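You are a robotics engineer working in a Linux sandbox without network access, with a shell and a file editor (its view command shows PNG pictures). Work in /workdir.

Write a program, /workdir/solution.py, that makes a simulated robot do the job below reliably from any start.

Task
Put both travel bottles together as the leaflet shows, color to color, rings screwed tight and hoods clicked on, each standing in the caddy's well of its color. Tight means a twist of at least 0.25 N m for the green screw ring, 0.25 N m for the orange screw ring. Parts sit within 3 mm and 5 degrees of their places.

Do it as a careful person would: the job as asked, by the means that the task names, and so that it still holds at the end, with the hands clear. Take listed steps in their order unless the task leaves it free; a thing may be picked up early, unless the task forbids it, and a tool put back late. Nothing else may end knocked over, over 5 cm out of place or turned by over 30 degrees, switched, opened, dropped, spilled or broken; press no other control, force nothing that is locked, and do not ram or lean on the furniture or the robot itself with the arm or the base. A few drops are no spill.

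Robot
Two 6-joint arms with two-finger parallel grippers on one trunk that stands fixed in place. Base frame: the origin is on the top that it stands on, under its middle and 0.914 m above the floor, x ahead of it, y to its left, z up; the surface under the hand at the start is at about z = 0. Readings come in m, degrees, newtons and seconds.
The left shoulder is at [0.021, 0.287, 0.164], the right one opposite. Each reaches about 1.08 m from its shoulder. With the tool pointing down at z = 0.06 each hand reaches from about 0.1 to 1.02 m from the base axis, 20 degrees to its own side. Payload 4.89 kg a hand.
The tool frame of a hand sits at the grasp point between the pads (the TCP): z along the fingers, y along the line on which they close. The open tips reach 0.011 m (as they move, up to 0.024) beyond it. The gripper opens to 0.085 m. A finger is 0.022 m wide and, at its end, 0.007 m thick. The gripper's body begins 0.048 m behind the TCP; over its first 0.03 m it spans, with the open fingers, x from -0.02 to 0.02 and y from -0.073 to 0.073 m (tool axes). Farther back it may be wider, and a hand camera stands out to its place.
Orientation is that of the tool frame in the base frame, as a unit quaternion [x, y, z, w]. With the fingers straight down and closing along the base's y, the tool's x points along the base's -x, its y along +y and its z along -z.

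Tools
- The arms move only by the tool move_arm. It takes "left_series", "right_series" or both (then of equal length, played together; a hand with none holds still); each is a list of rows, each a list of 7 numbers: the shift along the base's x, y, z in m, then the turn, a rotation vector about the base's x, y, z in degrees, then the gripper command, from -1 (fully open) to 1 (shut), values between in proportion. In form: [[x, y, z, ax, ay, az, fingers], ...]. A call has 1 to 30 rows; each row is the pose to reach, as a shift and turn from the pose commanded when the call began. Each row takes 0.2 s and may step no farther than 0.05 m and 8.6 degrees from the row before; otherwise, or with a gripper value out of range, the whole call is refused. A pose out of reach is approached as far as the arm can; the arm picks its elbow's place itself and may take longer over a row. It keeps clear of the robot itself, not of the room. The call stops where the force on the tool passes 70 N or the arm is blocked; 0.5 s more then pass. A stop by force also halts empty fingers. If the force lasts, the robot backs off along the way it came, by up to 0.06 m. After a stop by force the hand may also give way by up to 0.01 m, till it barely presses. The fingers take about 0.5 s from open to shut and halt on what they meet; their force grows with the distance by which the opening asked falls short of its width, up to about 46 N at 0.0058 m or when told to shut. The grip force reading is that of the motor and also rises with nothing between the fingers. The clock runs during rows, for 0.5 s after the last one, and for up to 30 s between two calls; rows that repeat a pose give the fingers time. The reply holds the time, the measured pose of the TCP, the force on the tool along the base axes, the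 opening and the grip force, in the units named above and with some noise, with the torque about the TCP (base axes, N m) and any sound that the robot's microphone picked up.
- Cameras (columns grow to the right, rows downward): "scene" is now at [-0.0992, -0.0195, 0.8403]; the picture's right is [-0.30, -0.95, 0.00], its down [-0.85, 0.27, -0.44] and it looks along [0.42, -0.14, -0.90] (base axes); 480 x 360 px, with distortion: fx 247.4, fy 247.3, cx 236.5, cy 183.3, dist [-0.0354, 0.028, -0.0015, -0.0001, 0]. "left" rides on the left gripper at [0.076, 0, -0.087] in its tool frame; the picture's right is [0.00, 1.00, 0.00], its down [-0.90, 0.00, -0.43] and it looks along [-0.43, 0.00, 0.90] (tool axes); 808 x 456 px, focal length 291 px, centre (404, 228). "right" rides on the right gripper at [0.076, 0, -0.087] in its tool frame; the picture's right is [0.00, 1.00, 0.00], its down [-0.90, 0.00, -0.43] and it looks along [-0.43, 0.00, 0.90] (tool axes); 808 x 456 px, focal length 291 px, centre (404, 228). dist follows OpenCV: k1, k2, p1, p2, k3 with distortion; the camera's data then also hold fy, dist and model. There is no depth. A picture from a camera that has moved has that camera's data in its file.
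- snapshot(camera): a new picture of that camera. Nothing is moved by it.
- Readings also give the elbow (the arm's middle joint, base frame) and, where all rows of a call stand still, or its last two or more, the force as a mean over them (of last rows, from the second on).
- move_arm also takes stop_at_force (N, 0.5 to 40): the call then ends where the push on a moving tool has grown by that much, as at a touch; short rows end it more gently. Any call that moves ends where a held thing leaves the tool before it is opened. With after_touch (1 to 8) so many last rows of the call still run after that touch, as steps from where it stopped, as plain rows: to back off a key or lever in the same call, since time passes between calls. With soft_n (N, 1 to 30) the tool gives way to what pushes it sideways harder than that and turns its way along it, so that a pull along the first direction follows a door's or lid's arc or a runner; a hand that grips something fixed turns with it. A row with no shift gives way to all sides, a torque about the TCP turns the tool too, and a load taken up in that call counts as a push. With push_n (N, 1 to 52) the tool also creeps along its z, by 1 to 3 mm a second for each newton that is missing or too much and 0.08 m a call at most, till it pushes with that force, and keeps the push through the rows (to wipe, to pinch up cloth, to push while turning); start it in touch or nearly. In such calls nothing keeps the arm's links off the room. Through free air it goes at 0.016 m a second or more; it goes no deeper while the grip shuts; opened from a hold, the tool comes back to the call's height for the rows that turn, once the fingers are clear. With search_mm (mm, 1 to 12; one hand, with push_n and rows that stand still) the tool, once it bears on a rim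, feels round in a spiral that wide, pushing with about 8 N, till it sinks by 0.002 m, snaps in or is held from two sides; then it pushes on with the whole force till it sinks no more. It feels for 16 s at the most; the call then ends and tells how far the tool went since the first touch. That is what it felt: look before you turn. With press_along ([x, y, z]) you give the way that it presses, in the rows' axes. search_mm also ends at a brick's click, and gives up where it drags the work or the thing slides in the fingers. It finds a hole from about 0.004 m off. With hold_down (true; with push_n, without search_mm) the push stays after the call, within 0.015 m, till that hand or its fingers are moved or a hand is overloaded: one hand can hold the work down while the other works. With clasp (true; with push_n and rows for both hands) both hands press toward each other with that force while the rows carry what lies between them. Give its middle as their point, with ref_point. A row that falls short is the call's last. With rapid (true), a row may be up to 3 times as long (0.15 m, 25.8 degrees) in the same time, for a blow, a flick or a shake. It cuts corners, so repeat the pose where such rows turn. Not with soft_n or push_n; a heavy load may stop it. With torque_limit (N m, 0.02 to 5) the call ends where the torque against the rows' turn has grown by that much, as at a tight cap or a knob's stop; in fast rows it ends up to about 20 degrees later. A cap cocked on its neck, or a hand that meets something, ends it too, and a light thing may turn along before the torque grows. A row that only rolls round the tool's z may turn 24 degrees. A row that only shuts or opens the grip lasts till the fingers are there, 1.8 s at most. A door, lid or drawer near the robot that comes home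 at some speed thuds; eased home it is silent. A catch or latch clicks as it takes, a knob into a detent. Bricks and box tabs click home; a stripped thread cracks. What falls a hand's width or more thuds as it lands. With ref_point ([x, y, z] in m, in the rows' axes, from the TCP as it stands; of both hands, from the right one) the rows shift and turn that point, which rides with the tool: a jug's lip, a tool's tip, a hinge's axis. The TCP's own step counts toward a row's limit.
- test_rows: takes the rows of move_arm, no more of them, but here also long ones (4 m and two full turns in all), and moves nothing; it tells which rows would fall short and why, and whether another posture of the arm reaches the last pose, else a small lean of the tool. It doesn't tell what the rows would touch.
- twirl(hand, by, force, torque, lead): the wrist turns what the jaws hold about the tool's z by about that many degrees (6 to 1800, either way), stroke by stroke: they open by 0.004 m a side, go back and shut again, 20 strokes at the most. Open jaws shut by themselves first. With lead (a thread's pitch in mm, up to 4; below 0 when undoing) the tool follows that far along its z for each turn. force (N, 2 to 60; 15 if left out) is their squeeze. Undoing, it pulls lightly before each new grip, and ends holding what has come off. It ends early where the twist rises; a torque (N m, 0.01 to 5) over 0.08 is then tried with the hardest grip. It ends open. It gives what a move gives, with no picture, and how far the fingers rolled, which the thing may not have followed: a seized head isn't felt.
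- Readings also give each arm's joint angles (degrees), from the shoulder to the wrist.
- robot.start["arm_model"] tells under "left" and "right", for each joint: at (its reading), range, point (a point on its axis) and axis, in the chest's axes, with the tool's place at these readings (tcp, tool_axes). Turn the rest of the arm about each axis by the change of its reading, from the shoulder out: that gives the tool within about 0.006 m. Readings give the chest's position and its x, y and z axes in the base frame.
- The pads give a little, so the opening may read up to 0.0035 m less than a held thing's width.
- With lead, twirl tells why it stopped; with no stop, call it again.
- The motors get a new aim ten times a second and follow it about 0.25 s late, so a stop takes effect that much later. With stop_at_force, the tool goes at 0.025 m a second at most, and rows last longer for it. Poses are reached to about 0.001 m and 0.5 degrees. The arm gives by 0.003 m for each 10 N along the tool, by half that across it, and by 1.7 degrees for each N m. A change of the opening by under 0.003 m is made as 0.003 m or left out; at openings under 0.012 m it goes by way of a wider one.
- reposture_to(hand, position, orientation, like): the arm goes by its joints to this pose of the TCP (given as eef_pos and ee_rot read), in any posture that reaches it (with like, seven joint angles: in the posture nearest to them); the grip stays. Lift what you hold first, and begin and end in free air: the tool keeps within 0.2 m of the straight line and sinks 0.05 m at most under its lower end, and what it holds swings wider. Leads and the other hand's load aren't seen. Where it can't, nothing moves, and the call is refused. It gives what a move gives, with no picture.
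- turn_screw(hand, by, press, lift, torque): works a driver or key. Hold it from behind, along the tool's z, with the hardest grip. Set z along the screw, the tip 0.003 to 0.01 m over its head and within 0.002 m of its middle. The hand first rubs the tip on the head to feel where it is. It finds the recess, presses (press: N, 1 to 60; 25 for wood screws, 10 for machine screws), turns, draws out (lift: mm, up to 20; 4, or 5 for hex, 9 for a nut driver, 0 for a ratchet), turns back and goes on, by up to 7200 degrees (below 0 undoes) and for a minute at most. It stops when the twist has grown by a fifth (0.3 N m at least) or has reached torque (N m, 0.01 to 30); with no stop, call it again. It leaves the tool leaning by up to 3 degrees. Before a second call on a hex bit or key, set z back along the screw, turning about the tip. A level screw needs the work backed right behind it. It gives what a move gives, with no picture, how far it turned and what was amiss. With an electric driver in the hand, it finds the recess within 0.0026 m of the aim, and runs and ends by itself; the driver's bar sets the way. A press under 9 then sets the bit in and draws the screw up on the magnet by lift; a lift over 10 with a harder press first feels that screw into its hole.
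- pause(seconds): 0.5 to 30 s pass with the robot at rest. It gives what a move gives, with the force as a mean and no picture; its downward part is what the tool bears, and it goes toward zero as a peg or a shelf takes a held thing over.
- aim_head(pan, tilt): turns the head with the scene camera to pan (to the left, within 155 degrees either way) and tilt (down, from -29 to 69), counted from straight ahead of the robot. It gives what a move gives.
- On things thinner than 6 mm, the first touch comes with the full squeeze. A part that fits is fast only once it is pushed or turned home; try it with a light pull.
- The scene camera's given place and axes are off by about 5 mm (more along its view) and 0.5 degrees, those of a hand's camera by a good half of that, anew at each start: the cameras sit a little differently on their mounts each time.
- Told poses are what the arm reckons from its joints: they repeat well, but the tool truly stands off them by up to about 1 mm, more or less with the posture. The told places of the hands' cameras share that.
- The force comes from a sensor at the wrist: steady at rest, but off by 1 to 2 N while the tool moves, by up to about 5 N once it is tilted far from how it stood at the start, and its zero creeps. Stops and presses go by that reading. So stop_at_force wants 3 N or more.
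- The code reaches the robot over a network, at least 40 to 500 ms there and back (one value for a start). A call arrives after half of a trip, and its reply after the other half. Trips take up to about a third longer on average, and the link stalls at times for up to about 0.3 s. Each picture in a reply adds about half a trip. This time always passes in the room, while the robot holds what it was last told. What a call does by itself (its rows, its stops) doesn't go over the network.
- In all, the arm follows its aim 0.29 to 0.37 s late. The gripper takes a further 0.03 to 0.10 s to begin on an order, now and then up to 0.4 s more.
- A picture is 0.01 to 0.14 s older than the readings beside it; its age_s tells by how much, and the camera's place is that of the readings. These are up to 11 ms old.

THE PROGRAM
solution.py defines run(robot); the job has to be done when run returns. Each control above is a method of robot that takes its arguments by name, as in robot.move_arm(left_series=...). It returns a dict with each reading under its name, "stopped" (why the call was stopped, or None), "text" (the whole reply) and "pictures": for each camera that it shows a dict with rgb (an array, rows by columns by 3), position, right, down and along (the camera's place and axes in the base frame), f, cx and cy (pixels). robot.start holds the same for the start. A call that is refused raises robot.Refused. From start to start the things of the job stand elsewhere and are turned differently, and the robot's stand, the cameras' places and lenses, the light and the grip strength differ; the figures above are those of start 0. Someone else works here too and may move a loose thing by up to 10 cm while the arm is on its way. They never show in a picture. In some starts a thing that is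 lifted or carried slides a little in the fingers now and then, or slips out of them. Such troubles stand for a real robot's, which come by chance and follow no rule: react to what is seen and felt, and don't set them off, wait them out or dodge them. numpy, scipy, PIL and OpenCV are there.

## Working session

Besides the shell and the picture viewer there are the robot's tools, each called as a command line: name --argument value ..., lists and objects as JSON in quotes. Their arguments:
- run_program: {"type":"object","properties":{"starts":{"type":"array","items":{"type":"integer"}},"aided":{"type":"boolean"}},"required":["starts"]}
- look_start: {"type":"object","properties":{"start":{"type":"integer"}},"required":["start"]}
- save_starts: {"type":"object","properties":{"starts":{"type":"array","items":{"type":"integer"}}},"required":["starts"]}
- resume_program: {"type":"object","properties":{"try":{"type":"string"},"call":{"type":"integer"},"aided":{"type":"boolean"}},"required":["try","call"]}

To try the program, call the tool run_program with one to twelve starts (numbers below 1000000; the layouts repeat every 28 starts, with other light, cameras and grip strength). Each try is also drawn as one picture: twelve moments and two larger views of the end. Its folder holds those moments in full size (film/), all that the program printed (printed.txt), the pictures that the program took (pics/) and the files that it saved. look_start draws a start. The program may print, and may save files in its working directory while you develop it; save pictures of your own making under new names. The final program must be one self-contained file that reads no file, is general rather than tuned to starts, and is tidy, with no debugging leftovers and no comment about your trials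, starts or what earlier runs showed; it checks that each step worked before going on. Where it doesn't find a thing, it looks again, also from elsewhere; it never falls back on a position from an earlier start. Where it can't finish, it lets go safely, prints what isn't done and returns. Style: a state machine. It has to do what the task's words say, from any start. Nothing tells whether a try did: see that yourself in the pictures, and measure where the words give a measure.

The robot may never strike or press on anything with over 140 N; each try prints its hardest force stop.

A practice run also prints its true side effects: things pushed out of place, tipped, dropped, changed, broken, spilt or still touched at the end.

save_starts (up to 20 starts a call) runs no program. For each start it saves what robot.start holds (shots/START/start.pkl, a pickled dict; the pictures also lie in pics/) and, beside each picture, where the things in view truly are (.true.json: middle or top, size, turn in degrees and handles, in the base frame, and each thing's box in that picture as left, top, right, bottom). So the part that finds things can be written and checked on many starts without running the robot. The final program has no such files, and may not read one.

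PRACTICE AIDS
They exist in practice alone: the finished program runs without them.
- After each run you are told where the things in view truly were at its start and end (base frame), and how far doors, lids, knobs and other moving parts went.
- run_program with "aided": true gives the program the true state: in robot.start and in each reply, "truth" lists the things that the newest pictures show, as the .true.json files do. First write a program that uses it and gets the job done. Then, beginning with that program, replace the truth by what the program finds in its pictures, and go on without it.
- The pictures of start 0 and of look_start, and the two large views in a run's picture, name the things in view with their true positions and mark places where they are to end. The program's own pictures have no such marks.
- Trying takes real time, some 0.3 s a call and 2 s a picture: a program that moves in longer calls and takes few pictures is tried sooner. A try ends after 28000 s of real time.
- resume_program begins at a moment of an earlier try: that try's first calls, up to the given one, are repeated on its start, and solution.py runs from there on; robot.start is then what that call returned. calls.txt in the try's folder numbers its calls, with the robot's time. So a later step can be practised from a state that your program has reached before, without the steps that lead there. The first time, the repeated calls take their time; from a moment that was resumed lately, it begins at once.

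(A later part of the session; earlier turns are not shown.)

View /workdir/tmp/m.png

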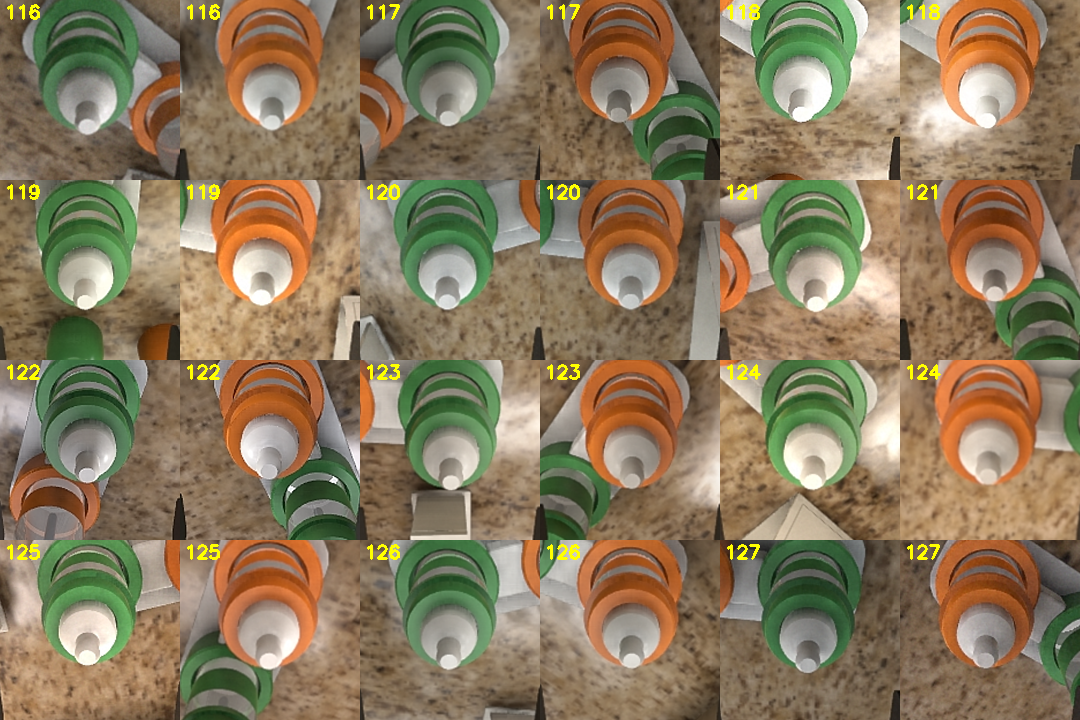

